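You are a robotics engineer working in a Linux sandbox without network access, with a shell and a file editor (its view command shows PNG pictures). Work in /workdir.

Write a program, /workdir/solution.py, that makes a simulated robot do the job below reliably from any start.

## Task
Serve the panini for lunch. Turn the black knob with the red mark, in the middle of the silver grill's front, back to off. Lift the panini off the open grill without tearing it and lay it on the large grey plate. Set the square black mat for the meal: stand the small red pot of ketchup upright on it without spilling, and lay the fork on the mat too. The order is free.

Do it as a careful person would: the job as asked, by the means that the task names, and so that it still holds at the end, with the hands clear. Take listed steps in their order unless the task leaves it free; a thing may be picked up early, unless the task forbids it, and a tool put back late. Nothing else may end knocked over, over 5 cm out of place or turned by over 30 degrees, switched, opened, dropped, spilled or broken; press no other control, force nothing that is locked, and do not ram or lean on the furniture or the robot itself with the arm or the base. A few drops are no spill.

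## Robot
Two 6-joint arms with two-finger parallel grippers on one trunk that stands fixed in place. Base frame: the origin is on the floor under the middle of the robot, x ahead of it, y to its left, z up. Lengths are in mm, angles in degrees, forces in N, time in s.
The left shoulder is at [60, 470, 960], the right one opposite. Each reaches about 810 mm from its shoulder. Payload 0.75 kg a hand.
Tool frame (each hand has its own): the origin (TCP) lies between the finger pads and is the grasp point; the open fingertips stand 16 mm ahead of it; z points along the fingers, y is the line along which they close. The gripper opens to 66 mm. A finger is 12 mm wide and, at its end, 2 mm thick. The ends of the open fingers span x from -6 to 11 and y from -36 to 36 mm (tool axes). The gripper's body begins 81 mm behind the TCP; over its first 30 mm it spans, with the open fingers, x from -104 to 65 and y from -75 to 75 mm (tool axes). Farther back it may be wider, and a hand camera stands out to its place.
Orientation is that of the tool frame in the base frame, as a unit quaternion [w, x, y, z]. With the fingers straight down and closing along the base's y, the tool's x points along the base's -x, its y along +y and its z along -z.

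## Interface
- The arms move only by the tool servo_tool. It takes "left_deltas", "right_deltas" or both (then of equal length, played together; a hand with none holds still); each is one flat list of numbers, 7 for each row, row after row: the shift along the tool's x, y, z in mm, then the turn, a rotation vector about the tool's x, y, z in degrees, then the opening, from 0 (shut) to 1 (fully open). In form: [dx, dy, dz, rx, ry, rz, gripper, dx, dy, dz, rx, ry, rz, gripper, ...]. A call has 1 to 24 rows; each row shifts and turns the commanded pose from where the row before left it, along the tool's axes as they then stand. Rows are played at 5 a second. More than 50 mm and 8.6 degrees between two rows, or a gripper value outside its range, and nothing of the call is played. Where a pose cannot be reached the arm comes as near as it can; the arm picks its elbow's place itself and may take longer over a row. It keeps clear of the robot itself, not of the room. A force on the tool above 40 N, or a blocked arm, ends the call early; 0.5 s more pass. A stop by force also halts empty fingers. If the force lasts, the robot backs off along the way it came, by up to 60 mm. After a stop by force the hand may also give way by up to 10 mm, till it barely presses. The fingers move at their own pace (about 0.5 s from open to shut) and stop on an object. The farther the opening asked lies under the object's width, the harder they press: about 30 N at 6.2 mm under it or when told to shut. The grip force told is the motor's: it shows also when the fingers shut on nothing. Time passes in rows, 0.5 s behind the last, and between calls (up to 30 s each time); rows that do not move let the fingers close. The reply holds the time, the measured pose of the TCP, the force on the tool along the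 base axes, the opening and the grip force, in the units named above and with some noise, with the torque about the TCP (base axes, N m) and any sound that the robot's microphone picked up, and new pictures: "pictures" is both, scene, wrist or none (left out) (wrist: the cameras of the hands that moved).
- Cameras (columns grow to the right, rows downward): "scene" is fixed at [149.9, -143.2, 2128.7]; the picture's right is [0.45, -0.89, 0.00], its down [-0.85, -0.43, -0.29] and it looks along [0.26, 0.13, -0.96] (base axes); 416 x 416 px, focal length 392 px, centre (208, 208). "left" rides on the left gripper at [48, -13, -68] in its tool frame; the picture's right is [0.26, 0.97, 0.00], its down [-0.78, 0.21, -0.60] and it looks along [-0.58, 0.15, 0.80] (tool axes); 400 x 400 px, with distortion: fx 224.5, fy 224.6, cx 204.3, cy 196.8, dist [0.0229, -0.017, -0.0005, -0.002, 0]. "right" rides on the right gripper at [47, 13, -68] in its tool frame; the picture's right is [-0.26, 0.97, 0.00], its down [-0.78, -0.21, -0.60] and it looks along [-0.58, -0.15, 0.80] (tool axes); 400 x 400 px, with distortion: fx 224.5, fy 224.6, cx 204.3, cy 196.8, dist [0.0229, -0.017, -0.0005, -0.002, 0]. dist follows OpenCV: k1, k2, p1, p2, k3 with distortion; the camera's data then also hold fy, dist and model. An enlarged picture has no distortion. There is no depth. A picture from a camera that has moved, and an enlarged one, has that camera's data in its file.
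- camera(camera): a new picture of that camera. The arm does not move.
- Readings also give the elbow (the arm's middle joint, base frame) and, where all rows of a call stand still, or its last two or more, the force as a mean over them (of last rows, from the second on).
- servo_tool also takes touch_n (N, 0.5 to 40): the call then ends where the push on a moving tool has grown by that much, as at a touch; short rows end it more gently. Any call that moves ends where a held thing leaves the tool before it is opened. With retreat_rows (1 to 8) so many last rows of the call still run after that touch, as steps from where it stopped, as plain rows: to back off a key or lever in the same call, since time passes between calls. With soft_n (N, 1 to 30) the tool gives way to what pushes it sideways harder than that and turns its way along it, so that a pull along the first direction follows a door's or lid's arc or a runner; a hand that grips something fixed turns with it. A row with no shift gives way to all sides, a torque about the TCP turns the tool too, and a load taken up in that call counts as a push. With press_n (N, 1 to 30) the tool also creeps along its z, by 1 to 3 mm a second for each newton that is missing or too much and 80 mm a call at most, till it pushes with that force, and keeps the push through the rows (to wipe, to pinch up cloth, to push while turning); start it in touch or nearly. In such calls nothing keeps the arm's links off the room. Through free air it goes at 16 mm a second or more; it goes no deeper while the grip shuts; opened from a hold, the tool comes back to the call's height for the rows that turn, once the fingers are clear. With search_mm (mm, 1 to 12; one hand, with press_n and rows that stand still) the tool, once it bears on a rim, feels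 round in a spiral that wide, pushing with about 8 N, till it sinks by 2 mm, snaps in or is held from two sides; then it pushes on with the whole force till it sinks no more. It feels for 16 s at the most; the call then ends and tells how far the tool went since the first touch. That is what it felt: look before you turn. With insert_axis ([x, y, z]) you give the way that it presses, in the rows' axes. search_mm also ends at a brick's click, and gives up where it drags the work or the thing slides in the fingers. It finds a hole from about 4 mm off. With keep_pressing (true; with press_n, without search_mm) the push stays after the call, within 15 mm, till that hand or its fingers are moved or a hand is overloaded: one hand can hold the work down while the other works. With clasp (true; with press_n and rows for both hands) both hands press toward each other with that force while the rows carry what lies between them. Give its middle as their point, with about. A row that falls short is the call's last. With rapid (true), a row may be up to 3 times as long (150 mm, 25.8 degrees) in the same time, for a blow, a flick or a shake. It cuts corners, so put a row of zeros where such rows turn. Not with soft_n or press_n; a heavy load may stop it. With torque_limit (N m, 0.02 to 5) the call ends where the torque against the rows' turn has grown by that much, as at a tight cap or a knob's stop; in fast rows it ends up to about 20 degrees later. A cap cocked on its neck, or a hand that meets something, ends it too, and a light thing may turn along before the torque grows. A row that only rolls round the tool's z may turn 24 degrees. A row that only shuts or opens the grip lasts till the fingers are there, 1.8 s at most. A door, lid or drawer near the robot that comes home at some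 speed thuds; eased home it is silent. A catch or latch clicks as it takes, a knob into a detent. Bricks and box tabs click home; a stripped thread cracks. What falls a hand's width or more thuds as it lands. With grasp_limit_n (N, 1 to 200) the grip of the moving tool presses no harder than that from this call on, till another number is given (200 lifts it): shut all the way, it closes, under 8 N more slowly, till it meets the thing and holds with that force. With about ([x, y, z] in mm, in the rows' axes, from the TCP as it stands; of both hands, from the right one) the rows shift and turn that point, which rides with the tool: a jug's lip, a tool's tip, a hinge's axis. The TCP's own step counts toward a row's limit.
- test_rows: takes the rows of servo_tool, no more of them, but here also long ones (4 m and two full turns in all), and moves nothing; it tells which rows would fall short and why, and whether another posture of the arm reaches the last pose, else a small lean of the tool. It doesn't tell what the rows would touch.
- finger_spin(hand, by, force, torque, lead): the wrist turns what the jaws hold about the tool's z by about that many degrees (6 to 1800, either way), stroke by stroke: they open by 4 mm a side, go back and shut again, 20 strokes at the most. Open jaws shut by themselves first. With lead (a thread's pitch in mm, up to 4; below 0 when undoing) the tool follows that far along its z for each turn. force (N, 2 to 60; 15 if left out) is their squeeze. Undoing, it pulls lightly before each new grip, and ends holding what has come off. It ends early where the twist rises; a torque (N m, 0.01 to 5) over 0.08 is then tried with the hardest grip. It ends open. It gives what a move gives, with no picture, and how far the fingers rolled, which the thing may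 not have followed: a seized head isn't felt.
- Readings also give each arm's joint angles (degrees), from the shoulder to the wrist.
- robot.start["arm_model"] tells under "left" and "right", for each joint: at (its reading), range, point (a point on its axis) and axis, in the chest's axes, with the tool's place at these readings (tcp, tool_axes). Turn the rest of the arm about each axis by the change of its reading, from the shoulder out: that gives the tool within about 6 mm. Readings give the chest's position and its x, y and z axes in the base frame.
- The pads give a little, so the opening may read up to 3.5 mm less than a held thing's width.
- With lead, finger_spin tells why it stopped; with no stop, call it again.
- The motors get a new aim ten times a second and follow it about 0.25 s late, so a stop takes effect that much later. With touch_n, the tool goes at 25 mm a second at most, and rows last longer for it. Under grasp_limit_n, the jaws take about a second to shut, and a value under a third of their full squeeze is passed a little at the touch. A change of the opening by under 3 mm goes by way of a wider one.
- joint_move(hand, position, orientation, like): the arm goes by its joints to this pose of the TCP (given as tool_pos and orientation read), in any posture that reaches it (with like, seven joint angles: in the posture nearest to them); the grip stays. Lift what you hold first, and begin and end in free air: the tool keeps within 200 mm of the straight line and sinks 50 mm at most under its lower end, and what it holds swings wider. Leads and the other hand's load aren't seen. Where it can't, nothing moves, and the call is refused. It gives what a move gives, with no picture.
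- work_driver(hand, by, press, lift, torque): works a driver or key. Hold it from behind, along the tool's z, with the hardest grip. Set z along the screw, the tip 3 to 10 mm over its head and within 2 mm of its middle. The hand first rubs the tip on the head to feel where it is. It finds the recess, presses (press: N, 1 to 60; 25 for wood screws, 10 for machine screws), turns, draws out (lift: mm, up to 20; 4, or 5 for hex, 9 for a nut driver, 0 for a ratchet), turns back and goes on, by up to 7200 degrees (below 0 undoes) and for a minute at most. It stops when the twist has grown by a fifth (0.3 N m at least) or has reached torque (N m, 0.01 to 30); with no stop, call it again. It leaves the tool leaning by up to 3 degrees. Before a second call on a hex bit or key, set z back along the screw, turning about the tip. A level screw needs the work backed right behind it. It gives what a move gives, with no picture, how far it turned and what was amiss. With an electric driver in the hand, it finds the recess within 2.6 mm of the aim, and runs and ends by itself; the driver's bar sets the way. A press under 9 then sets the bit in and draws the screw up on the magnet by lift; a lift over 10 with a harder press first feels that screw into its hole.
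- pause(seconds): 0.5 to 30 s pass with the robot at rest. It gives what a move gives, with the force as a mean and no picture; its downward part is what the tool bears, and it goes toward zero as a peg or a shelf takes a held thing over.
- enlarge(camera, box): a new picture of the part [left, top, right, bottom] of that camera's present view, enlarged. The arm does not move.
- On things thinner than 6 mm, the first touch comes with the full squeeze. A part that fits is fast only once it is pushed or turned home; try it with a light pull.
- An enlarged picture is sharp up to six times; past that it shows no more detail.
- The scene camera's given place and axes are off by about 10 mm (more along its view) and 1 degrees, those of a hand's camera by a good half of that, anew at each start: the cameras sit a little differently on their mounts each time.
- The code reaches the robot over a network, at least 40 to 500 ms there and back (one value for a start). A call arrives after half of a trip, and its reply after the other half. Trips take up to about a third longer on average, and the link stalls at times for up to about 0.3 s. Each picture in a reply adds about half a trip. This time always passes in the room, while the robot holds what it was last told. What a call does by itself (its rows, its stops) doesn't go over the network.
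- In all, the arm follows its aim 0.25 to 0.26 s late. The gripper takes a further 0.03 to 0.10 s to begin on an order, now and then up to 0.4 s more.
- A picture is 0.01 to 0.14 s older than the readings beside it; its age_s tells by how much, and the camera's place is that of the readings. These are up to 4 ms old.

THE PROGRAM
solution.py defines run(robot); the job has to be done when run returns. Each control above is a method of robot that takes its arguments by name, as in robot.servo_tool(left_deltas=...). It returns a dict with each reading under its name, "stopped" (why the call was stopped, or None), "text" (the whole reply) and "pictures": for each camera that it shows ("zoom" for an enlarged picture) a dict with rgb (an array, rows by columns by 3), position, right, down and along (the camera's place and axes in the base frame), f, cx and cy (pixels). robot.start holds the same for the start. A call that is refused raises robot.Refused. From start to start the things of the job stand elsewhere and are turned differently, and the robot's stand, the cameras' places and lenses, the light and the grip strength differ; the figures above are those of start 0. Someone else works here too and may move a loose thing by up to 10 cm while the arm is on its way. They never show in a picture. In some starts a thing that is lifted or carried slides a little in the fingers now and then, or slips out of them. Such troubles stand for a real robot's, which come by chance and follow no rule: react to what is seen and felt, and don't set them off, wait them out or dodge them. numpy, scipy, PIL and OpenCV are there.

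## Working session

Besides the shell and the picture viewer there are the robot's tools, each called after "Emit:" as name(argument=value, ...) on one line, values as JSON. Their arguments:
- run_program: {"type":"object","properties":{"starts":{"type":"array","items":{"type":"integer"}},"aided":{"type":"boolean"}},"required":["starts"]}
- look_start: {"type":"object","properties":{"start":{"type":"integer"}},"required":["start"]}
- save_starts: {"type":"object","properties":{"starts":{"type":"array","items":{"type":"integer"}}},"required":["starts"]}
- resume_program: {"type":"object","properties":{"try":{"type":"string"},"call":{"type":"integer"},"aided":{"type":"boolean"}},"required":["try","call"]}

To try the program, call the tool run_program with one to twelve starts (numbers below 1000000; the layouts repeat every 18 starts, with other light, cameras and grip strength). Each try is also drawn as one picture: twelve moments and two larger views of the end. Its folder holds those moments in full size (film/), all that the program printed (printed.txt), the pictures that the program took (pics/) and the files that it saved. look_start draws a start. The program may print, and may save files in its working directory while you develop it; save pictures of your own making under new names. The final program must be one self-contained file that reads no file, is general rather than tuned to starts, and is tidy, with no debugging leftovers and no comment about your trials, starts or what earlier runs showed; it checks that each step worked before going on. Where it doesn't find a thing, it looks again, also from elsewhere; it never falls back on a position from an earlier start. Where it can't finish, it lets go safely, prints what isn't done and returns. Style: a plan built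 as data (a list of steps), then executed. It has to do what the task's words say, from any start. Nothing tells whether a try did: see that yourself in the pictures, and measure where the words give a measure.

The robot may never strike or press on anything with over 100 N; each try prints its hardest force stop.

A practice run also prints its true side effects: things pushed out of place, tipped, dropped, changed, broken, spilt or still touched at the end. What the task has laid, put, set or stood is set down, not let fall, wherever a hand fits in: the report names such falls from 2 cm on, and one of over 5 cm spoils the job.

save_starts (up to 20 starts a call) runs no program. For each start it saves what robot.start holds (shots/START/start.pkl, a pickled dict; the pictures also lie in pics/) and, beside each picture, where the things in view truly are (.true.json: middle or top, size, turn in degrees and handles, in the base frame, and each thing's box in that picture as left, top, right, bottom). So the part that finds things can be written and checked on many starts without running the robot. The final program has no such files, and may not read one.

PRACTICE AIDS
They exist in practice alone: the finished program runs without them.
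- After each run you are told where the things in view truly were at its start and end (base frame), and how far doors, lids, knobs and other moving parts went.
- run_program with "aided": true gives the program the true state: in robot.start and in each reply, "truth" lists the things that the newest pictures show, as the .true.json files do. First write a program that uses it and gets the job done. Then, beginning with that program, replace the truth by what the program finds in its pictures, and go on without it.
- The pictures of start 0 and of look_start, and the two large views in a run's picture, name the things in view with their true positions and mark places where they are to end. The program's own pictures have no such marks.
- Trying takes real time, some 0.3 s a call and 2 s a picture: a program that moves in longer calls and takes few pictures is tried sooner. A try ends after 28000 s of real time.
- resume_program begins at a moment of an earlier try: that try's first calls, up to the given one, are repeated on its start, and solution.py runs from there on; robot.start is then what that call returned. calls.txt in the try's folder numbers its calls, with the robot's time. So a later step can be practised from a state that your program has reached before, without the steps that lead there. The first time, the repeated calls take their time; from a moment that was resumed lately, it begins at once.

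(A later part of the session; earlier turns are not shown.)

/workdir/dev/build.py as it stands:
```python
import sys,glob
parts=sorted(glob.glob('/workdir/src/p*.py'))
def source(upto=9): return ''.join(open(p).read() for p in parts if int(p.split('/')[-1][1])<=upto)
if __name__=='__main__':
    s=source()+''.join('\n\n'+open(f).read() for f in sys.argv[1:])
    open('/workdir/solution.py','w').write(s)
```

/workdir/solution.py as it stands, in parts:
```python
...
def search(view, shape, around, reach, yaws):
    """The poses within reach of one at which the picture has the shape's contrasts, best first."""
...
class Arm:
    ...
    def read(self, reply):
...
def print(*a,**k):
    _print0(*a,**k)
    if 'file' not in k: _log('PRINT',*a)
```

View /workdir/runs/030_start92/film.png

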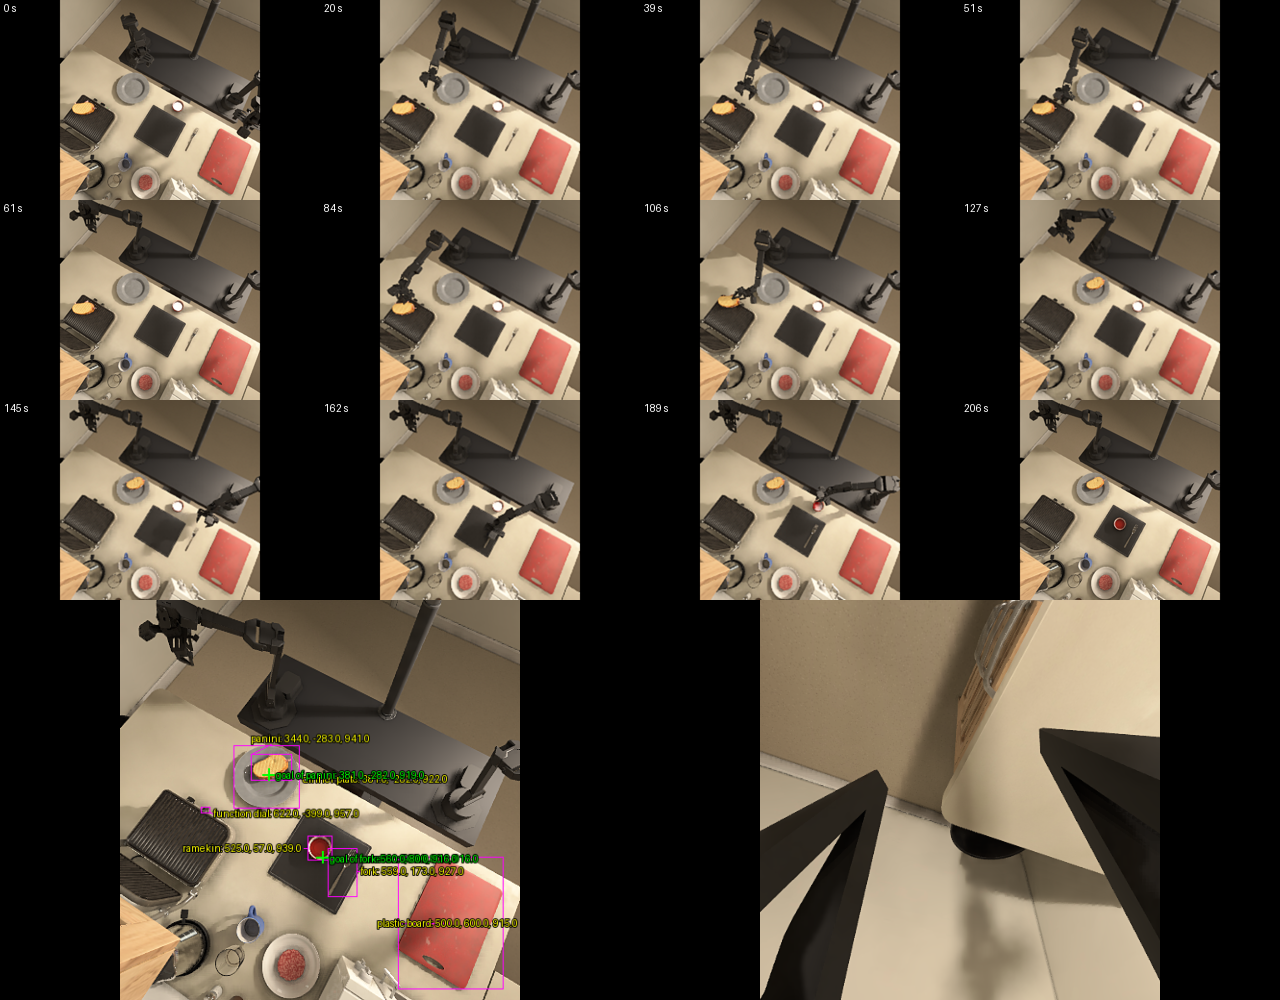

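```bash
cd /workdir; cp -r src src_v3; python dev/build.py; wc -l solution.py; awk 'length>120{print FILENAME": "FNR": "length}' solution.py; python -m pyflakes solution.py 2>&1 | head; python - <<'E'
import ast,re,collections
s=open('/workdir/solution.py').read(); t=ast.parse(s)
defs=set()
for n in ast.walk(t):
    if isinstance(n,(ast.FunctionDef,ast.ClassDef)): defs.add(n.name)
    if isinstance(n,ast.Name) and isinstance(n.ctx,ast.Store): defs.add(n.id)
    if isinstance(n,ast.Attribute) and isinstance(n.ctx,ast.Store): defs.add(n.attr)
    if isinstance(n,ast.arg): defs.add(n.arg)
    if isinstance(n,ast.alias): defs.add(n.asname or n.name)
loads=collections.Counter([n.id for n in ast.walk(t) if isinstance(n,ast.Name) and isinstance(n.ctx,ast.Load)]+[n.attr for n in ast.walk(t) if isinstance(n,ast.Attribute) and isinstance(n.ctx,ast.Load)])
print('unused:',sorted(d for d in defs if not loads[d]))
print([l.strip() for l in s.split('\n') if re.search(r'open\(|pickle|truth|debug|TODO|trial|\bstarts\b|print\(',l)])
E
grep -n '#' solution.py | grep -v -- '-----'
```

```text
1227 solution.py
python3.13: No module named pyflakes
unused: ['_', '__init__']
['def footprint(self, poses):', 'own, own_radii = self.footprint(self.pose)', 'middles, radii = thing.footprint(np.linspace(start, ends, 12))', 'middles, radii = thing.footprint(spots)', 'discs = thing.footprint(pose)', 'print(f"{step.name}: {trouble}")', 'print("Not done: " + "; ".join(undone) if undone else "The panini is served.")']
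214:    span: float                 # how far to each side the two levels are compared in a search
215:    facing: np.ndarray = None   # seen only from the side to which this points
221:    cell: float                 # grain of the search
222:    error: float = 0.0          # how true its edges are
223:    period: float = 360.0       # it looks the same when turned by so much; 0 if it is round
224:    twin: float = 0.0           # and nearly the same when turned by so much
225:    detail: Callable = None     # rates what a search has found, where the edges are too faint for a fit
320:    support: float              # the share of the shape's edges that the picture bears out
407:PANEL_AXES = turn([0, 10, 0]) @ [[0, 0, -1], [1, 0, 0], [0, 1, 0]]     # left, up and out of the grill's front
408:KNOB = np.array([-122.0, 1.0, -48.3])                                   # from the middle of the grill plate
485:CLEAR = 1100.0      # at this height the hand passes over all that it works with
668:        self.offsets = 0.96 * self.offsets      # they change with the posture, so older looks count for less
697:    level: float                # height of its frame: its foot, or the surface on which things lie
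698:    top: float                  # its height over the counter
699:    discs: list                 # its footprint, as x and radius of discs along its length
700:    pose: np.ndarray = None     # as the arm that looked at it last has measured it
701:    in_scene: np.ndarray = None  # as the scene camera saw it last
702:    doubted: np.ndarray = None  # where the scene camera saw it and no hand has
1076:    if thing is kitchen.fork:       # it leaves the pot a way to the middle
1121:        if thing is kitchen.fork:   # from close by its ends are not well seen
1143:    if thing is kitchen.fork:       # off the counter, on which the fingertips would catch
1224:    for step in PLAN * 2:   # the second round sees to it that all still holds
```

Emit:
run_program(starts=[99,100,101,102,103,104,107,1108,2219,3330,44441,555552])

```text
start 99: the program ran to its end; ended at 283 s after 201 calls; force stops 0; side effects: none; picture: runs/031_start99/film.png
truly, at the start (base frame, mm): function dial middle [622.0, -248.0, 957.0], turned to 80.5 degrees (shut 0.0, open 80.0); panini middle [718.0, -318.0, 1024.0]; dinner plate middle [421.0, -127.0, 922.0], turned -51.0 degrees; ramekin middle [306.0, 208.0, 933.0], turned -134.0 degrees; table mat top [560.0, 230.0, 916.0], turned -90.0 degrees; fork middle [520.0, 511.0, 921.0], turned -134.0 degrees; heat dial middle [622.0, -320.0, 956.0], turned to 216.0 degrees (shut 0.0, open 216.0); table mat middle [560.0, 230.0, 913.0], turned -90.0 degrees; top right drawer unit drawer middle [492.0, -490.0, 778.0], slid to 0.0 (shut 0.0, open 475.0)
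truly, at the end (base frame, mm): function dial middle [622.0, -248.0, 957.0], turned to -0.5 degrees (shut 0.0, open 80.0); panini middle [403.0, -120.0, 938.0]; dinner plate middle [421.0, -127.0, 922.0], turned -51.0 degrees; ramekin middle [536.0, 191.0, 939.0], turned -136.0 degrees; table mat top [562.0, 231.0, 916.0], turned -90.0 degrees; fork middle [583.0, 312.0, 927.0], turned 180.0 degrees; plastic board middle [500.0, 750.0, 915.0], turned 0.0 degrees
truly, parts that move: function dial turns from 0 (shut) to 80 (open) degrees: 80.5 at the start, -0.6 to 80.5 on the way, -0.5 at the end; heat dial turns from 0 (shut) to 216 (open) degrees: 216 at the start, 216 to 216 on the way, 216 at the end; top right drawer unit drawer slides from 0 (shut) to 475 (open) mm: 0 at the start, 0 to 0 on the way, 0 at the end; drip drawer slides from 0 (shut) to 95 (open) mm: 0 at the start, 0 to 0 on the way, 0 at the end; upper grill plate turns from 0 (shut) to 21 (open) degrees: 3.7 at the start, 2.9 to 3.7 on the way, 2.9 at the end; grill lid turns from 0 (shut) to 90 (open) degrees: 90 at the start, 90 to 90 on the way, 90 at the end; middle cabinet drawer slides from 0 (shut) to 475 (open) mm: 0 at the start, 0 to 0 on the way, 0 at the end; kettle switch turns from 0 (shut) to 14 (open) degrees: 0 at the start, 0 to 0 on the way, 0 at the end
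stand the pot of ketchup on the mat: the left arm was stopped: stopped in row 12 (left hand): the held thing left the tool; the commanded pose is now the measured one
The panini is served.

start 100: the program ran to its end; ended at 253 s after 201 calls; force stops 0; side effects: none; picture: runs/031_start100/film.png
truly, at the start (base frame, mm): function dial middle [622.0, -298.0, 957.0], turned to 80.5 degrees (shut 0.0, open 80.0); panini middle [718.0, -368.0, 1024.0]; dinner plate middle [412.0, -220.0, 922.0], turned 77.0 degrees; ramekin middle [319.0, 94.0, 933.0], turned 25.0 degrees; table mat top [580.0, 132.0, 916.0], turned 3.0 degrees; fork middle [381.0, 466.0, 921.0], turned -147.0 degrees; plastic board middle [500.0, 700.0, 915.0], turned 0.0 degrees; heat dial middle [622.0, -370.0, 956.0], turned to 216.0 degrees (shut 0.0, open 216.0)
truly, at the end (base frame, mm): function dial middle [622.0, -298.0, 957.0], turned to -0.7 degrees (shut 0.0, open 80.0); panini middle [389.0, -222.0, 938.0]; dinner plate middle [412.0, -220.0, 922.0], turned 77.0 degrees; ramekin middle [526.0, 81.0, 939.0], turned 23.0 degrees; table mat top [580.0, 132.0, 916.0], turned 3.0 degrees; fork middle [573.0, 203.0, 927.0], turned -178.0 degrees; plastic board middle [500.0, 700.0, 915.0], turned 0.0 degrees
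truly, parts that move: function dial turns from 0 (shut) to 80 (open) degrees: 80.5 at the start, -1.4 to 80.5 on the way, -0.7 at the end; heat dial turns from 0 (shut) to 216 (open) degrees: 216 at the start, 216 to 216 on the way, 216 at the end; upper grill plate turns from 0 (shut) to 21 (open) degrees: 3.7 at the start, 2.8 to 3.7 on the way, 2.8 at the end; grill lid turns from 0 (shut) to 90 (open) degrees: 90 at the start, 90 to 90 on the way, 90 at the end; microwave power dial turns from 0 (shut) to 180 (open) degrees: 180 at the start, 180 to 180 on the way, 180 at the end; microwave timer dial turns from 0 (shut) to 300 (open) degrees: 0 at the start, 0 to 0 on the way, 0 at the end; left cabinet drawer slides from 0 (shut) to 475 (open) mm: 0 at the start, 0 to 0 on the way, 0 at the end; middle cabinet drawer slides from 0 (shut) to 475 (open) mm: 0 at the start, 0 to 0 on the way, 0 at the end
stand the pot of ketchup on the mat: the left arm was stopped: stopped in row 14 (left hand): the held thing left the tool; the commanded pose is now the measured one
The panini is served.

start 101: the program ran to its end; ended at 263 s after 198 calls; force stops 0; side effects: none; picture: runs/031_start101/film.png
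truly, at the start (base frame, mm): function dial middle [672.0, -248.0, 957.0], turned to 80.5 degrees (shut 0.0, open 80.0); panini middle [768.0, -318.0, 1024.0]; dinner plate middle [470.0, -93.0, 922.0], turned -80.0 degrees; ramekin middle [364.0, 202.0, 933.0], turned -77.0 degrees; table mat top [610.0, 230.0, 916.0], turned -90.0 degrees; fork middle [574.0, 527.0, 921.0], turned -135.0 degrees; plastic board middle [550.0, 750.0, 915.0], turned 0.0 degrees; heat dial middle [672.0, -320.0, 956.0], turned to 216.0 degrees (shut 0.0, open 216.0); top right drawer unit drawer middle [542.0, -490.0, 778.0], slid to 0.0 (shut 0.0, open 475.0)
truly, at the end (base frame, mm): function dial middle [672.0, -248.0, 957.0], turned to -0.9 degrees (shut 0.0, open 80.0); panini middle [480.0, -90.0, 936.0]; dinner plate middle [470.0, -93.0, 922.0], turned -80.0 degrees; ramekin middle [584.0, 170.0, 939.0], turned -79.0 degrees; table mat top [609.0, 230.0, 916.0], turned -90.0 degrees; fork middle [624.0, 304.0, 927.0], turned 177.0 degrees; plastic board middle [550.0, 750.0, 915.0], turned 0.0 degrees
truly, parts that move: function dial turns from 0 (shut) to 80 (open) degrees: 80.5 at the start, -1 to 80.5 on the way, -0.9 at the end; heat dial turns from 0 (shut) to 216 (open) degrees: 216 at the start, 216 to 216 on the way, 216 at the end; top right drawer unit drawer slides from 0 (shut) to 475 (open) mm: 0 at the start, 0 to 0 on the way, 0 at the end; drip drawer slides from 0 (shut) to 95 (open) mm: 0 at the start, 0 to 0 on the way, 0 at the end; upper grill plate turns from 0 (shut) to 21 (open) degrees: 3.7 at the start, 2.8 to 3.7 on the way, 2.8 at the end; grill lid turns from 0 (shut) to 90 (open) degrees: 90 at the start, 90 to 90 on the way, 90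 at the end; kettle switch turns from 0 (shut) to 14 (open) degrees: 0 at the start, 0 to 0 on the way, 0 at the end; microwave power dial turns from 0 (shut) to 180 (open) degrees: 180 at the start, 180 to 180 on the way, 180 at the end
lay the fork on the mat: the fingers have not got the fork
The panini is served.

start 102: the program ran to its end; ended at 248 s after 200 calls; force stops 0; side effects: none; picture: runs/031_start102/film.png
truly, at the start (base frame, mm): function dial middle [622.0, -299.0, 957.0], turned to 80.5 degrees (shut 0.0, open 80.0); panini middle [718.0, -368.0, 1024.0]; dinner plate middle [423.0, -255.0, 922.0], turned 155.0 degrees; ramekin middle [320.0, 194.0, 933.0], turned 149.0 degrees; table mat top [560.0, 180.0, 916.0], turned -90.0 degrees; fork middle [496.0, 391.0, 921.0], turned -174.0 degrees; plastic board middle [500.0, 700.0, 915.0], turned 0.0 degrees; heat dial middle [622.0, -370.0, 956.0], turned to 216.0 degrees (shut 0.0, open 216.0)
truly, at the end (base frame, mm): function dial middle [622.0, -299.0, 957.0], turned to -0.8 degrees (shut 0.0, open 80.0); panini middle [406.0, -252.0, 937.0]; dinner plate middle [423.0, -255.0, 922.0], turned 155.0 degrees; ramekin middle [535.0, 142.0, 939.0], turned 152.0 degrees; table mat top [560.0, 180.0, 916.0], turned -90.0 degrees; fork middle [553.0, 267.0, 927.0], turned 179.0 degrees; plastic board middle [500.0, 700.0, 915.0], turned 0.0 degrees
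truly, parts that move: function dial turns from 0 (shut) to 80 (open) degrees: 80.5 at the start, -1 to 80.5 on the way, -0.8 at the end; heat dial turns from 0 (shut) to 216 (open) degrees: 216 at the start, 216 to 216 on the way, 216 at the end; upper grill plate turns from 0 (shut) to 21 (open) degrees: 3.7 at the start, 3 to 3.7 on the way, 3 at the end; grill lid turns from 0 (shut) to 90 (open) degrees: 90 at the start, 90 to 90 on the way, 90 at the end; kettle switch turns from 0 (shut) to 14 (open) degrees: 0 at the start, 0 to 0 on the way, 0 at the end; drip drawer slides from 0 (shut) to 95 (open) mm: 0 at the start, 0 to 0 on the way, 0 at the end; microwave power dial turns from 0 (shut) to 180 (open) degrees: 180 at the start, 180 to 180 on the way, 180 at the end; microwave timer dial turns from 0 (shut) to 300 (open) degrees: 0 at the start, 0 to 0 on the way, 0 at the end
lay the fork on the mat: the fingers have not got the fork
The panini is served.

start 103: the program ran to its end; ended at 246 s after 171 calls; force stops 0; side effects: none; picture: runs/031_start103/film.png
truly, at the start (base frame, mm): function dial middle [622.0, -249.0, 957.0], turned to 80.5 degrees (shut 0.0, open 80.0); panini middle [718.0, -318.0, 1024.0]; dinner plate middle [440.0, -110.0, 922.0], turned 71.0 degrees; ramekin middle [307.0, 135.0, 933.0], turned -150.0 degrees; table mat top [560.0, 230.0, 916.0], turned -90.0 degrees; fork middle [410.0, 520.0, 921.0], turned -126.0 degrees; plastic board middle [500.0, 750.0, 915.0], turned 0.0 degrees
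truly, at the end (base frame, mm): function dial middle [622.0, -249.0, 957.0], turned to -0.9 degrees (shut 0.0, open 80.0); panini middle [419.0, -118.0, 937.0]; dinner plate middle [440.0, -110.0, 922.0], turned 71.0 degrees; ramekin middle [534.0, 209.0, 939.0], turned -146.0 degrees; table mat top [560.0, 230.0, 916.0], turned -90.0 degrees; fork middle [556.0, 322.0, 927.0], turned 180.0 degrees; plastic board middle [500.0, 750.0, 915.0], turned 0.0 degrees
truly, parts that move: function dial turns from 0 (shut) to 80 (open) degrees: 80.5 at the start, -1.1 to 80.5 on the way, -0.9 at the end; heat dial turns from 0 (shut) to 216 (open) degrees: 216 at the start, 216 to 216 on the way, 216 at the end; upper grill plate turns from 0 (shut) to 21 (open) degrees: 3.7 at the start, 2.9 to 3.7 on the way, 2.9 at the end; top right drawer unit drawer slides from 0 (shut) to 475 (open) mm: 0 at the start, 0 to 0 on the way, 0 at the end; grill lid turns from 0 (shut) to 90 (open) degrees: 90 at the start, 90 to 90 on the way, 90 at the end; drip drawer slides from 0 (shut) to 95 (open) mm: 0 at the start, 0 to 0 on the way, 0 at the end; kettle switch turns from 0 (shut) to 14 (open) degrees: 0 at the start, 0 to 0 on the way, 0 at the end; microwave power dial turns from 0 (shut) to 180 (open) degrees: 180 at the start, 180 to 180 on the way, 180 at the end
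The panini is served.

start 104: the program ran to its end; ended at 318 s after 201 calls; force stops 0; side effects: none; picture: runs/031_start104/film.png
truly, at the start (base frame, mm): function dial middle [622.0, -298.0, 957.0], turned to 80.5 degrees (shut 0.0, open 80.0); panini middle [718.0, -368.0, 1024.0]; dinner plate middle [414.0, -164.0, 922.0], turned 5.0 degrees; ramekin middle [348.0, 179.0, 933.0], turned 39.0 degrees; table mat top [577.0, 168.0, 916.0], turned -93.0 degrees; fork middle [465.0, 427.0, 921.0], turned -36.0 degrees; plastic board middle [500.0, 700.0, 915.0], turned 0.0 degrees
truly, at the end (base frame, mm): function dial middle [622.0, -298.0, 957.0], turned to -0.7 degrees (shut 0.0, open 80.0); panini middle [429.0, -163.0, 936.0]; dinner plate middle [414.0, -164.0, 922.0], turned 5.0 degrees; ramekin middle [535.0, 143.0, 939.0], turned 50.0 degrees; table mat top [577.0, 168.0, 916.0], turned -93.0 degrees; fork middle [584.0, 252.0, 927.0], turned -3.0 degrees; plastic board middle [500.0, 700.0, 915.0], turned 0.0 degrees
truly, parts that move: function dial turns from 0 (shut) to 80 (open) degrees: 80.5 at the start, -1.3 to 80.5 on the way, -0.7 at the end; heat dial turns from 0 (shut) to 216 (open) degrees: 216 at the start, 216 to 216 on the way, 216 at the end; drip drawer slides from 0 (shut) to 95 (open) mm: 0 at the start, 0 to 0 on the way, 0 at the end; upper grill plate turns from 0 (shut) to 21 (open) degrees: 3.7 at the start, 2.9 to 3.7 on the way, 2.9 at the end; grill lid turns from 0 (shut) to 90 (open) degrees: 90 at the start, 90 to 90 on the way, 90 at the end; top right drawer unit drawer slides from 0 (shut) to 475 (open) mm: 0 at the start, 0 to 0 on the way, 0 at the end; middle cabinet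 drawer slides from 0 (shut) to 475 (open) mm: 0 at the start, 0 to 0 on the way, 0 at the end; microwave power dial turns from 0 (shut) to 180 (open) degrees: 180 at the start, 180 to 180 on the way, 180 at the end
stand the pot of ketchup on the mat: the left arm was stopped: stopped in row 1 (left hand): the held thing left the tool; the commanded pose is now the measured one
The panini is served.

start 107: the program ran to its end; ended at 248 s after 171 calls; force stops 0; side effects: none; picture: runs/031_start107/film.png
truly, at the start (base frame, mm): function dial middle [622.0, -348.0, 957.0], turned to 80.5 degrees (shut 0.0, open 80.0); panini middle [718.0, -418.0, 1024.0]; dinner plate middle [400.0, -248.0, 922.0], turned 135.0 degrees; ramekin middle [336.0, 125.0, 933.0], turned 120.0 degrees; table mat top [572.0, 139.0, 916.0], turned 89.0 degrees; fork middle [500.0, 344.0, 921.0], turned 165.0 degrees; plastic board middle [500.0, 650.0, 915.0], turned 0.0 degrees
truly, at the end (base frame, mm): function dial middle [622.0, -348.0, 957.0], turned to -0.8 degrees (shut 0.0, open 80.0); panini middle [411.0, -251.0, 936.0]; dinner plate middle [400.0, -248.0, 922.0], turned 136.0 degrees; ramekin middle [534.0, 114.0, 939.0], turned 122.0 degrees; table mat top [572.0, 139.0, 916.0], turned 89.0 degrees; fork middle [564.0, 223.0, 927.0], turned 178.0 degrees; plastic board middle [500.0, 650.0, 915.0], turned 0.0 degrees
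truly, parts that move: function dial turns from 0 (shut) to 80 (open) degrees: 80.5 at the start, -0.9 to 80.5 on the way, -0.8 at the end; heat dial turns from 0 (shut) to 216 (open) degrees: 216 at the start, 216 to 216 on the way, 216 at the end; drip drawer slides from 0 (shut) to 95 (open) mm: 0 at the start, 0 to 0 on the way, 0 at the end; upper grill plate turns from 0 (shut) to 21 (open) degrees: 3.7 at the start, 2.9 to 3.7 on the way, 2.9 at the end; grill lid turns from 0 (shut) to 90 (open) degrees: 90 at the start, 90 to 90 on the way, 90 at the end; kettle switch turns from 0 (shut) to 14 (open) degrees: 0 at the start, 0 to 0 on the way, 0 at the end; microwave power dial turns from 0 (shut) to 180 (open) degrees: 180 at the start, 180 to 180 on the way, 180 at the end; microwave timer dial turns from 0 (shut) to 300 (open) degrees: 0 at the start, 0 to 0 on the way, 0 at the end
The panini is served.

start 1108: the program ran to its end; ended at 211 s after 171 calls; force stops 0; side effects: none; picture: runs/031_start1108/film.png
truly, at the start (base frame, mm): function dial middle [622.0, -298.0, 957.0], turned to 80.5 degrees (shut 0.0, open 80.0); panini middle [718.0, -368.0, 1024.0]; dinner plate middle [412.0, -220.0, 922.0], turned 77.0 degrees; ramekin middle [319.0, 94.0, 933.0], turned 25.0 degrees; table mat top [580.0, 132.0, 916.0], turned 3.0 degrees; fork middle [381.0, 466.0, 921.0], turned -147.0 degrees; plastic board middle [500.0, 700.0, 915.0], turned 0.0 degrees
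truly, at the end (base frame, mm): function dial middle [622.0, -298.0, 957.0], turned to -0.8 degrees (shut 0.0, open 80.0); panini middle [384.0, -214.0, 940.0]; dinner plate middle [412.0, -220.0, 922.0], turned 77.0 degrees; ramekin middle [541.0, 95.0, 939.0], turned 33.0 degrees; table mat top [580.0, 132.0, 916.0], turned 3.0 degrees; fork middle [577.0, 203.0, 927.0], turned -178.0 degrees; plastic board middle [500.0, 700.0, 915.0], turned 0.0 degrees
truly, parts that move: function dial turns from 0 (shut) to 80 (open) degrees: 80.5 at the start, -1.2 to 80.5 on the way, -0.8 at the end; heat dial turns from 0 (shut) to 216 (open) degrees: 216 at the start, 216 to 216 on the way, 216 at the end; drip drawer slides from 0 (shut) to 95 (open) mm: 0 at the start, 0 to 0 on the way, 0 at the end; upper grill plate turns from 0 (shut) to 21 (open) degrees: 3.7 at the start, 2.9 to 3.7 on the way, 2.9 at the end; grill lid turns from 0 (shut) to 90 (open) degrees: 90 at the start, 90 to 90 on the way, 90 at the end; top right drawer unit drawer slides from 0 (shut) to 475 (open) mm: 0 at the start, 0 to 0 on the way, 0 at the end; kettle switch turns from 0 (shut) to 14 (open) degrees: 0 at the start, 0 to 0 on the way, 0 at the end; microwave power dial turns from 0 (shut) to 180 (open) degrees: 180 at the start, 180 to 180 on the way, 180 at the end
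The panini is served.

start 2219: the program ran to its end; ended at 254 s after 171 calls; force stops 0; side effects: none; picture: runs/031_start2219/film.png
truly, at the start (base frame, mm): function dial middle [622.0, -249.0, 957.0], turned to 80.5 degrees (shut 0.0, open 80.0); panini middle [718.0, -318.0, 1024.0]; dinner plate middle [422.0, -96.0, 922.0], turned -81.0 degrees; ramekin middle [336.0, 273.0, 933.0], turned 131.0 degrees; table mat top [610.0, 266.0, 916.0], turned 8.0 degrees; fork middle [353.0, 528.0, 921.0], turned -150.0 degrees
truly, at the end (base frame, mm): function dial middle [622.0, -249.0, 957.0], turned to -0.8 degrees (shut 0.0, open 80.0); panini middle [398.0, -98.0, 939.0]; dinner plate middle [422.0, -96.0, 922.0], turned -81.0 degrees; ramekin middle [571.0, 238.0, 939.0], turned 146.0 degrees; table mat top [610.0, 266.0, 916.0], turned 8.0 degrees; fork middle [592.0, 355.0, 927.0], turned -173.0 degrees; plastic board middle [500.0, 750.0, 915.0], turned 0.0 degrees
truly, parts that move: function dial turns from 0 (shut) to 80 (open) degrees: 80.5 at the start, -1 to 80.5 on the way, -0.8 at the end; heat dial turns from 0 (shut) to 216 (open) degrees: 216 at the start, 216 to 216 on the way, 216 at the end; drip drawer slides from 0 (shut) to 95 (open) mm: 0 at the start, 0 to 0 on the way, 0 at the end; upper grill plate turns from 0 (shut) to 21 (open) degrees: 3.7 at the start, 2.9 to 3.7 on the way, 2.9 at the end; top right drawer unit drawer slides from 0 (shut) to 475 (open) mm: 0 at the start, 0 to 0 on the way, 0 at the end; grill lid turns from 0 (shut) to 90 (open) degrees: 90 at the start, 90 to 90 on the way, 90 at the end; middle cabinet drawer slides from 0 (shut) to 475 (open) mm: 0 at the start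, 0 to 0 on the way, 0 at the end; kettle switch turns from 0 (shut) to 14 (open) degrees: 0 at the start, 0 to 0 on the way, 0 at the end
The panini is served.

start 3330: the program ran to its end; ended at 241 s after 171 calls; force stops 0; side effects: none; picture: runs/031_start3330/film.png
truly, at the start (base frame, mm): function dial middle [672.0, -299.0, 957.0], turned to 80.5 degrees (shut 0.0, open 80.0); panini middle [768.0, -368.0, 1024.0]; dinner plate middle [439.0, -227.0, 922.0], turned -101.0 degrees; ramekin middle [348.0, 83.0, 933.0], turned 9.0 degrees; table mat top [571.0, 156.0, 916.0], turned -90.0 degrees; fork middle [532.0, 470.0, 921.0], turned 38.0 degrees; plastic board middle [550.0, 700.0, 915.0], turned 0.0 degrees
truly, at the end (base frame, mm): function dial middle [672.0, -299.0, 957.0], turned to -0.7 degrees (shut 0.0, open 80.0); panini middle [446.0, -216.0, 936.0]; dinner plate middle [439.0, -227.0, 922.0], turned -101.0 degrees; ramekin middle [525.0, 122.0, 939.0], turned 11.0 degrees; table mat top [571.0, 156.0, 916.0], turned -90.0 degrees; fork middle [578.0, 244.0, 927.0], turned -1.0 degrees
truly, parts that move: function dial turns from 0 (shut) to 80 (open) degrees: 80.5 at the start, -0.9 to 80.5 on the way, -0.7 at the end; heat dial turns from 0 (shut) to 216 (open) degrees: 216 at the start, 216 to 216 on the way, 216 at the end; drip drawer slides from 0 (shut) to 95 (open) mm: 0 at the start, 0 to 0 on the way, 0 at the end; upper grill plate turns from 0 (shut) to 21 (open) degrees: 3.7 at the start, 2.9 to 3.7 on the way, 2.9 at the end; top right drawer unit drawer slides from 0 (shut) to 475 (open) mm: 0 at the start, 0 to 0 on the way, 0 at the end; grill lid turns from 0 (shut) to 90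 (open) degrees: 90 at the start, 90 to 90 on the way, 90 at the end; microwave timer dial turns from 0 (shut) to 300 (open) degrees: 0 at the start, 0 to 0 on the way, 0 at the end; microwave power dial turns from 0 (shut) to 180 (open) degrees: 180 at the start, 180 to 180 on the way, 180 at the end
The panini is served.

start 44441: the program ran to its end; ended at 255 s after 171 calls; force stops 0; side effects: none; picture: runs/031_start44441/film.png
truly, at the start (base frame, mm): function dial middle [622.0, -349.0, 957.0], turned to 80.5 degrees (shut 0.0, open 80.0); panini middle [718.0, -418.0, 1024.0]; dinner plate middle [400.0, -248.0, 922.0], turned 135.0 degrees; ramekin middle [336.0, 125.0, 933.0], turned 120.0 degrees; table mat top [572.0, 139.0, 916.0], turned 89.0 degrees; fork middle [500.0, 344.0, 921.0], turned 164.0 degrees; plastic board middle [500.0, 650.0, 915.0], turned 0.0 degrees
truly, at the end (base frame, mm): function dial middle [622.0, -349.0, 957.0], turned to -0.7 degrees (shut 0.0, open 80.0); panini middle [375.0, -256.0, 937.0]; dinner plate middle [400.0, -248.0, 922.0], turned 135.0 degrees; ramekin middle [531.0, 100.0, 939.0], turned 123.0 degrees; table mat top [572.0, 139.0, 916.0], turned 89.0 degrees; fork middle [570.0, 222.0, 927.0], turned 178.0 degrees; plastic board middle [500.0, 650.0, 915.0], turned 0.0 degrees
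truly, parts that move: function dial turns from 0 (shut) to 80 (open) degrees: 80.5 at the start, -1.1 to 80.5 on the way, -0.7 at the end; heat dial turns from 0 (shut) to 216 (open) degrees: 216 at the start, 216 to 216 on the way, 216 at the end; upper grill plate turns from 0 (shut) to 21 (open) degrees: 3.7 at the start, 2.9 to 3.7 on the way, 2.9 at the end; grill lid turns from 0 (shut) to 90 (open) degrees: 90 at the start, 90 to 90 on the way, 90 at the end; kettle switch turns from 0 (shut) to 14 (open) degrees: 0 at the start, 0 to 0 on the way, 0 at the end; microwave power dial turns from 0 (shut) to 180 (open) degrees: 180 at the start, 180 to 180 on the way, 180 at the end; microwave timer dial turns from 0 (shut) to 300 (open) degrees: 0 at the start, 0 to 0 on the way, 0 at the end; microwave door turns from 0 (shut) to 100 (open) degrees: 0 at the start, 0 to 0 on the way, 0 at the end
The panini is served.

start 555552: the program ran to its end; ended at 253 s after 171 calls; force stops 0; side effects: none; picture: runs/031_start555552/film.png
truly, at the start (base frame, mm): function dial middle [672.0, -298.0, 957.0], turned to 80.5 degrees (shut 0.0, open 80.0); panini middle [768.0, -368.0, 1024.0]; dinner plate middle [439.0, -227.0, 922.0], turned -101.0 degrees; ramekin middle [348.0, 83.0, 933.0], turned 9.0 degrees; table mat top [571.0, 156.0, 916.0], turned -90.0 degrees; fork middle [532.0, 470.0, 921.0], turned 38.0 degrees; plastic board middle [550.0, 700.0, 915.0], turned 0.0 degrees
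truly, at the end (base frame, mm): function dial middle [672.0, -298.0, 957.0], turned to -0.6 degrees (shut 0.0, open 80.0); panini middle [453.0, -221.0, 936.0]; dinner plate middle [439.0, -227.0, 922.0], turned -101.0 degrees; ramekin middle [518.0, 135.0, 939.0], turned 14.0 degrees; table mat top [571.0, 156.0, 916.0], turned -90.0 degrees; fork middle [581.0, 242.0, 927.0], turned 0.0 degrees
truly, parts that move: function dial turns from 0 (shut) to 80 (open) degrees: 80.5 at the start, -1.5 to 80.5 on the way, -0.6 at the end; heat dial turns from 0 (shut) to 216 (open) degrees: 216 at the start, 216 to 216 on the way, 216 at the end; drip drawer slides from 0 (shut) to 95 (open) mm: 0 at the start, 0 to 0 on the way, 0 at the end; upper grill plate turns from 0 (shut) to 21 (open) degrees: 3.7 at the start, 2.9 to 3.7 on the way, 2.9 at the end; top right drawer unit drawer slides from 0 (shut) to 475 (open) mm: 0 at the start, 0 to 0 on the way, 0 at the end; grill lid turns from 0 (shut) to 90 (open) degrees: 90 at the start, 90 to 90 on the way, 90 at the end; microwave timer dial turns from 0 (shut) to 300 (open) degrees: 0 at the start, 0 to 0 on the way, 0 at the end; microwave power dial turns from 0 (shut) to 180 (open) degrees: 180 at the start, 180 to 180 on the way, 180 at the end
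The panini is served.
```

```bash
cd /workdir; cp solution.py good_031_final.py; ls runs/031_start101 runs/031_start101/pics | head -30; sed -n 112,140p runs/031_start101/calls.txt | cut -c1-260
```

```text
runs/031_start101:
calls.txt
film
film.png
pics
printed.txt
solution.py

runs/031_start101/pics:
000_left.json
000_left.png
000_right.json
000_right.png
000_scene.json
000_scene.png
003_scene.json
003_scene.png
004_zoom.json
004_zoom.png
005_zoom.json
005_zoom.png
006_zoom.json
006_zoom.png
007_zoom.json
007_zoom.png
008_zoom.json
008_zoom.png
009_zoom.json
009_zoom.png
010_zoom.json
112 164.3 s pause
113 164.4 s camera
114 166.4 s servo_tool
115 168.1 s servo_tool
116 168.9 s servo_tool
117 170.2 s servo_tool
118 171.4 s servo_tool
119 173.2 s servo_tool
120 175.2 s servo_tool
121 177.9 s servo_tool
122 178.0 s camera
123 178.3 s enlarge
124 178.5 s enlarge
125 178.8 s enlarge
126 179.1 s enlarge
127 179.3 s enlarge
128 179.6 s enlarge
129 179.8 s enlarge
130 180.1 s enlarge
131 180.3 s enlarge
132 187.5 s servo_tool
133 188.7 s pause
134 188.9 s camera
135 192.5 s servo_tool
136 193.6 s pause
137 193.8 s camera
138 195.3 s servo_tool
139 196.5 s pause
140 196.7 s camera
```

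```bash
cd /workdir; for s in 89 94 105 97; do echo == $s; grep -n "put_on_mat" runs/030_start$s/log.txt | head -6 | cut -c1-200; done
```

```text
== 89
82:101 155.1 l put_on_mat:1133 [ 432.  221. 1160.  -34.   70.    0.] off [-0.8  0.  -1.4] w 66.1/66 g 0.0 F [-16.  11. -13.] 
90:114 169.3 l put_on_mat:1140 [486. 346. 960. -14.  57.   0.] off [-1.4  0.4 -0.4] w 43.9/44 g 0.0 F [-14.   3.  -4.] 
91:115 171.3 l put_on_mat:1141 [507. 340. 927. -14.  57.   0.] off [-1.3 -0.   1. ] w 43.9/44 g 0.0 F [-14.   4.   0.] 
92:116 172.3 l put_on_mat:1145 [507. 340. 928. -14.  57.   0.] off [-0.6  1.3  0.1] w 43.9/44 g 0.0 F [ -2.   1. -10.] 
93:117 173.6 l put_on_mat:1146 [507. 340. 928. -14.  57.   0.] off [-0.2  1.2  0.8] w 7.0/0 g 30.0 F [ 2.  0. -1.] 
95:119 175.5 l put_on_mat:1154 [507. 340. 955. -14.  57.   0.] off [-0.6  2.  -1.4] w 7.0/0 g 30.0 F [ -1.   0. -10.] 
== 94
82:101 153.0 l put_on_mat:1133 [ 411.  298. 1160.  -26.   70.    0.] off [-0.9  1.4 -0.7] w 66.2/66 g 0.0 F [-11.   6. -11.] 
90:114 169.3 l put_on_mat:1140 [412. 507. 965. -77.  75.   0.] off [-0.3  1.2 -0.8] w 44.1/44 g 0.0 F [1. 0. 6.] 
91:115 171.2 l put_on_mat:1141 [414. 497. 926. -77.  75.   0.] off [-0.1  0.5 -0.3] w 44.1/44 g 0.1 F [3. 2. 7.] 
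92:116 172.1 l put_on_mat:1145 [414. 497. 927. -77.  75.   0.] off [-0.7 -0.6 -1.4] w 44.1/44 g 0.0 F [-3. -1. -2.] 
93:117 173.4 l put_on_mat:1146 [414. 497. 927. -77.  75.   0.] off [-1.2 -0.6 -1.4] w 6.5/0 g 33.2 F [0. 1. 1.] 
95:119 175.3 l put_on_mat:1154 [414. 497. 954. -77.  75.   0.] off [ 0.1 -0.4 -0.7] w 6.5/0 g 32.8 F [ -1.  -1. -11.] 
== 105
82:101 147.7 l put_on_mat:1133 [ 479.  108. 1113.  -41.   55.    0.] off [-3.6  1.8  0.8] w 65.8/66 g 0.0 F [-13.  12.  -8.] 
90:114 164.0 l put_on_mat:1140 [402. 263. 957.  33.  50.   0.] off [-2.6 -1.6 -0.4] w 43.9/44 g 0.0 F [-6.  4.  1.] 
91:115 165.6 l put_on_mat:1141 [424. 278. 926.  33.  50.   0.] off [-1.4 -0.2  0.5] w 43.9/44 g 0.1 F [ 1. -4.  5.] 
92:116 166.5 l put_on_mat:1145 [424. 278. 928.  33.  50.   0.] off [-0.8  1.  -0.5] w 43.9/44 g 0.1 F [-2.  4. -6.] 
93:117 167.7 l put_on_mat:1146 [424. 278. 928.  33.  50.   0.] off [-0.6  1.1 -0.1] w 6.0/0 g 21.4 F [-2. -0.  1.] 
95:119 169.5 l put_on_mat:1154 [424. 278. 954.  33.  50.   0.] off [-0.3  0.4 -1.8] w 6.0/0 g 20.7 F [  0.   3. -10.] 
== 97
82:101 147.2 l put_on_mat:1133 [ 436.  252. 1160.  -30.   70.    0.] off [-1.   1.9 -0.7] w 66.1/66 g 0.1 F [-12.   7. -10.] 
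90:114 162.2 l put_on_mat:1140 [514. 453. 963. -57.  65.   0.] off [-0.4  1.6  1.1] w 44.1/44 g 0.1 F [-15.  -1.  -1.] 
91:115 163.9 l put_on_mat:1141 [523. 439. 927. -57.  65.   0.] off [-0.7 -0.4  0.9] w 44.1/44 g 0.1 F [1. 1. 5.] 
92:116 164.7 l put_on_mat:1145 [523. 439. 929. -57.  65.   0.] off [-0.6 -1.5  0.5] w 44.1/44 g 0.0 F [-5.  0. -5.] 
93:117 166.0 l put_on_mat:1146 [523. 439. 929. -57.  65.   0.] off [ 0.4 -1.2  1.8] w 7.5/0 g 31.7 F [5. 1. 0.] 
95:119 167.8 l put_on_mat:1154 [523. 439. 955. -57.  65.   0.] off [-0.6 -1.3 -1.5] w 7.5/0 g 31.8 F [  0.  -1. -10.] 
```

```bash
cd /workdir; python dev/build.py dev/debug.py; python - <<'E'
from PIL import Image
import glob
ims=[]
for s in (101,102):
    for f in sorted(glob.glob(f'/workdir/runs/031_start{s}/pics/*_left.png')):
        n=int(f.split('/')[-1][:3])
        if 105<n<142: ims.append(Image.open(f)); print(f)
W=Image.new('RGB',(400*6,800))
for i,im in enumerate(ims[:12]): W.paste(im,(400*(i%6),400*(i//6)))
W.resize((1800,600)).save('/workdir/v/a.png')
E
```

```text
/workdir/runs/031_start101/pics/123_left.png
/workdir/runs/031_start101/pics/126_left.png
/workdir/runs/031_start101/pics/130_left.png
/workdir/runs/031_start101/pics/133_left.png
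/workdir/runs/031_start102/pics/125_left.png
/workdir/runs/031_start102/pics/128_left.png
/workdir/runs/031_start102/pics/132_left.png
/workdir/runs/031_start102/pics/135_left.png
```

View /workdir/v/a.png

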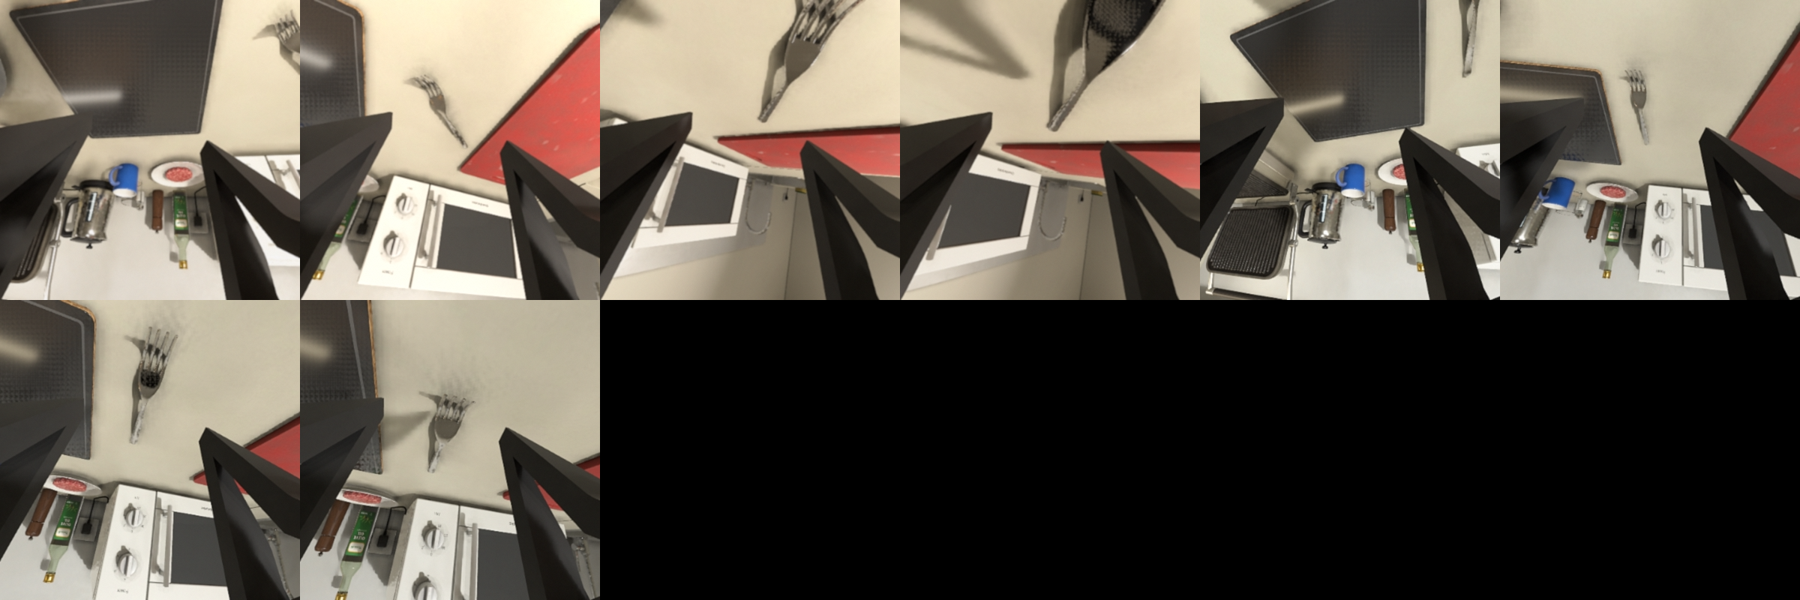

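Emit:
run_program(starts=[101,102])

```text
start 101: the program ran to its end; ended at 229 s after 171 calls; force stops 0; side effects: none; picture: runs/032_start101/film.png
truly, at the start (base frame, mm): function dial middle [672.0, -248.0, 957.0], turned to 80.5 degrees (shut 0.0, open 80.0); panini middle [768.0, -318.0, 1024.0]; dinner plate middle [470.0, -93.0, 922.0], turned -80.0 degrees; ramekin middle [364.0, 202.0, 933.0], turned -77.0 degrees; table mat top [610.0, 230.0, 916.0], turned -90.0 degrees; fork middle [574.0, 527.0, 921.0], turned -135.0 degrees; plastic board middle [550.0, 750.0, 915.0], turned 0.0 degrees; heat dial middle [672.0, -320.0, 956.0], turned to 216.0 degrees (shut 0.0, open 216.0); top right drawer unit drawer middle [542.0, -490.0, 778.0], slid to 0.0 (shut 0.0, open 475.0)
truly, at the end (base frame, mm): function dial middle [672.0, -248.0, 957.0], turned to -0.9 degrees (shut 0.0, open 80.0); panini middle [443.0, -182.0, 938.0]; dinner plate middle [468.0, -181.0, 922.0], turned -76.0 degrees; ramekin middle [585.0, 171.0, 939.0], turned -75.0 degrees; table mat top [609.0, 230.0, 916.0], turned -90.0 degrees; fork middle [631.0, 305.0, 927.0], turned 179.0 degrees; plastic board middle [550.0, 750.0, 915.0], turned 0.0 degrees
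truly, parts that move: function dial turns from 0 (shut) to 80 (open) degrees: 80.5 at the start, -1.1 to 80.5 on the way, -0.9 at the end; heat dial turns from 0 (shut) to 216 (open) degrees: 216 at the start, 216 to 216 on the way, 216 at the end; top right drawer unit drawer slides from 0 (shut) to 475 (open) mm: 0 at the start, 0 to 0 on the way, 0 at the end; drip drawer slides from 0 (shut) to 95 (open) mm: 0 at the start, 0 to 0 on the way, 0 at the end; upper grill plate turns from 0 (shut) to 21 (open) degrees: 3.7 at the start, 2.8 to 3.7 on the way, 2.8 at the end; grill lid turns from 0 (shut) to 90 (open) degrees: 90 at the start, 90 to 90 on the way, 90 at the end; kettle switch turns from 0 (shut) to 14 (open) degrees: 0 at the start, 0 to 0 on the way, 0 at the end; microwave power dial turns from 0 (shut) to 180 (open) degrees: 180 at the start, 180 to 180 on the way, 180 at the end
The panini is served.

start 102: the program ran to its end; ended at 239 s after 194 calls; force stops 0; side effects: none; picture: runs/032_start102/film.png
truly, at the start (base frame, mm): function dial middle [622.0, -299.0, 957.0], turned to 80.5 degrees (shut 0.0, open 80.0); panini middle [718.0, -368.0, 1024.0]; dinner plate middle [423.0, -255.0, 922.0], turned 155.0 degrees; ramekin middle [320.0, 194.0, 933.0], turned 149.0 degrees; table mat top [560.0, 180.0, 916.0], turned -90.0 degrees; fork middle [496.0, 391.0, 921.0], turned -174.0 degrees; plastic board middle [500.0, 700.0, 915.0], turned 0.0 degrees; heat dial middle [622.0, -370.0, 956.0], turned to 216.0 degrees (shut 0.0, open 216.0)
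truly, at the end (base frame, mm): function dial middle [622.0, -299.0, 957.0], turned to -0.5 degrees (shut 0.0, open 80.0); panini middle [436.0, -253.0, 936.0]; dinner plate middle [423.0, -255.0, 922.0], turned 155.0 degrees; ramekin middle [536.0, 142.0, 939.0], turned 152.0 degrees; table mat top [560.0, 180.0, 916.0], turned -90.0 degrees; fork middle [550.0, 267.0, 927.0], turned 180.0 degrees; plastic board middle [500.0, 700.0, 915.0], turned 0.0 degrees
truly, parts that move: function dial turns from 0 (shut) to 80 (open) degrees: 80.5 at the start, -0.6 to 80.5 on the way, -0.5 at the end; heat dial turns from 0 (shut) to 216 (open) degrees: 216 at the start, 216 to 216 on the way, 216 at the end; upper grill plate turns from 0 (shut) to 21 (open) degrees: 3.7 at the start, 2.9 to 3.7 on the way, 2.9 at the end; grill lid turns from 0 (shut) to 90 (open) degrees: 90 at the start, 90 to 90 on the way, 90 at the end; kettle switch turns from 0 (shut) to 14 (open) degrees: 0 at the start, 0 to 0 on the way, 0 at the end; drip drawer slides from 0 (shut) to 95 (open) mm: 0 at the start, 0 to 0 on the way, 0 at the end; microwave power dial turns from 0 (shut) to 180 (open) degrees: 180 at the start, 180 to 180 on the way, 180 at the end; microwave timer dial turns from 0 (shut) to 300 (open) degrees: 0 at the start, 0 to 0 on the way, 0 at the end
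lay the fork on the mat: the left hand does not see the fork where it was
The panini is served.
```

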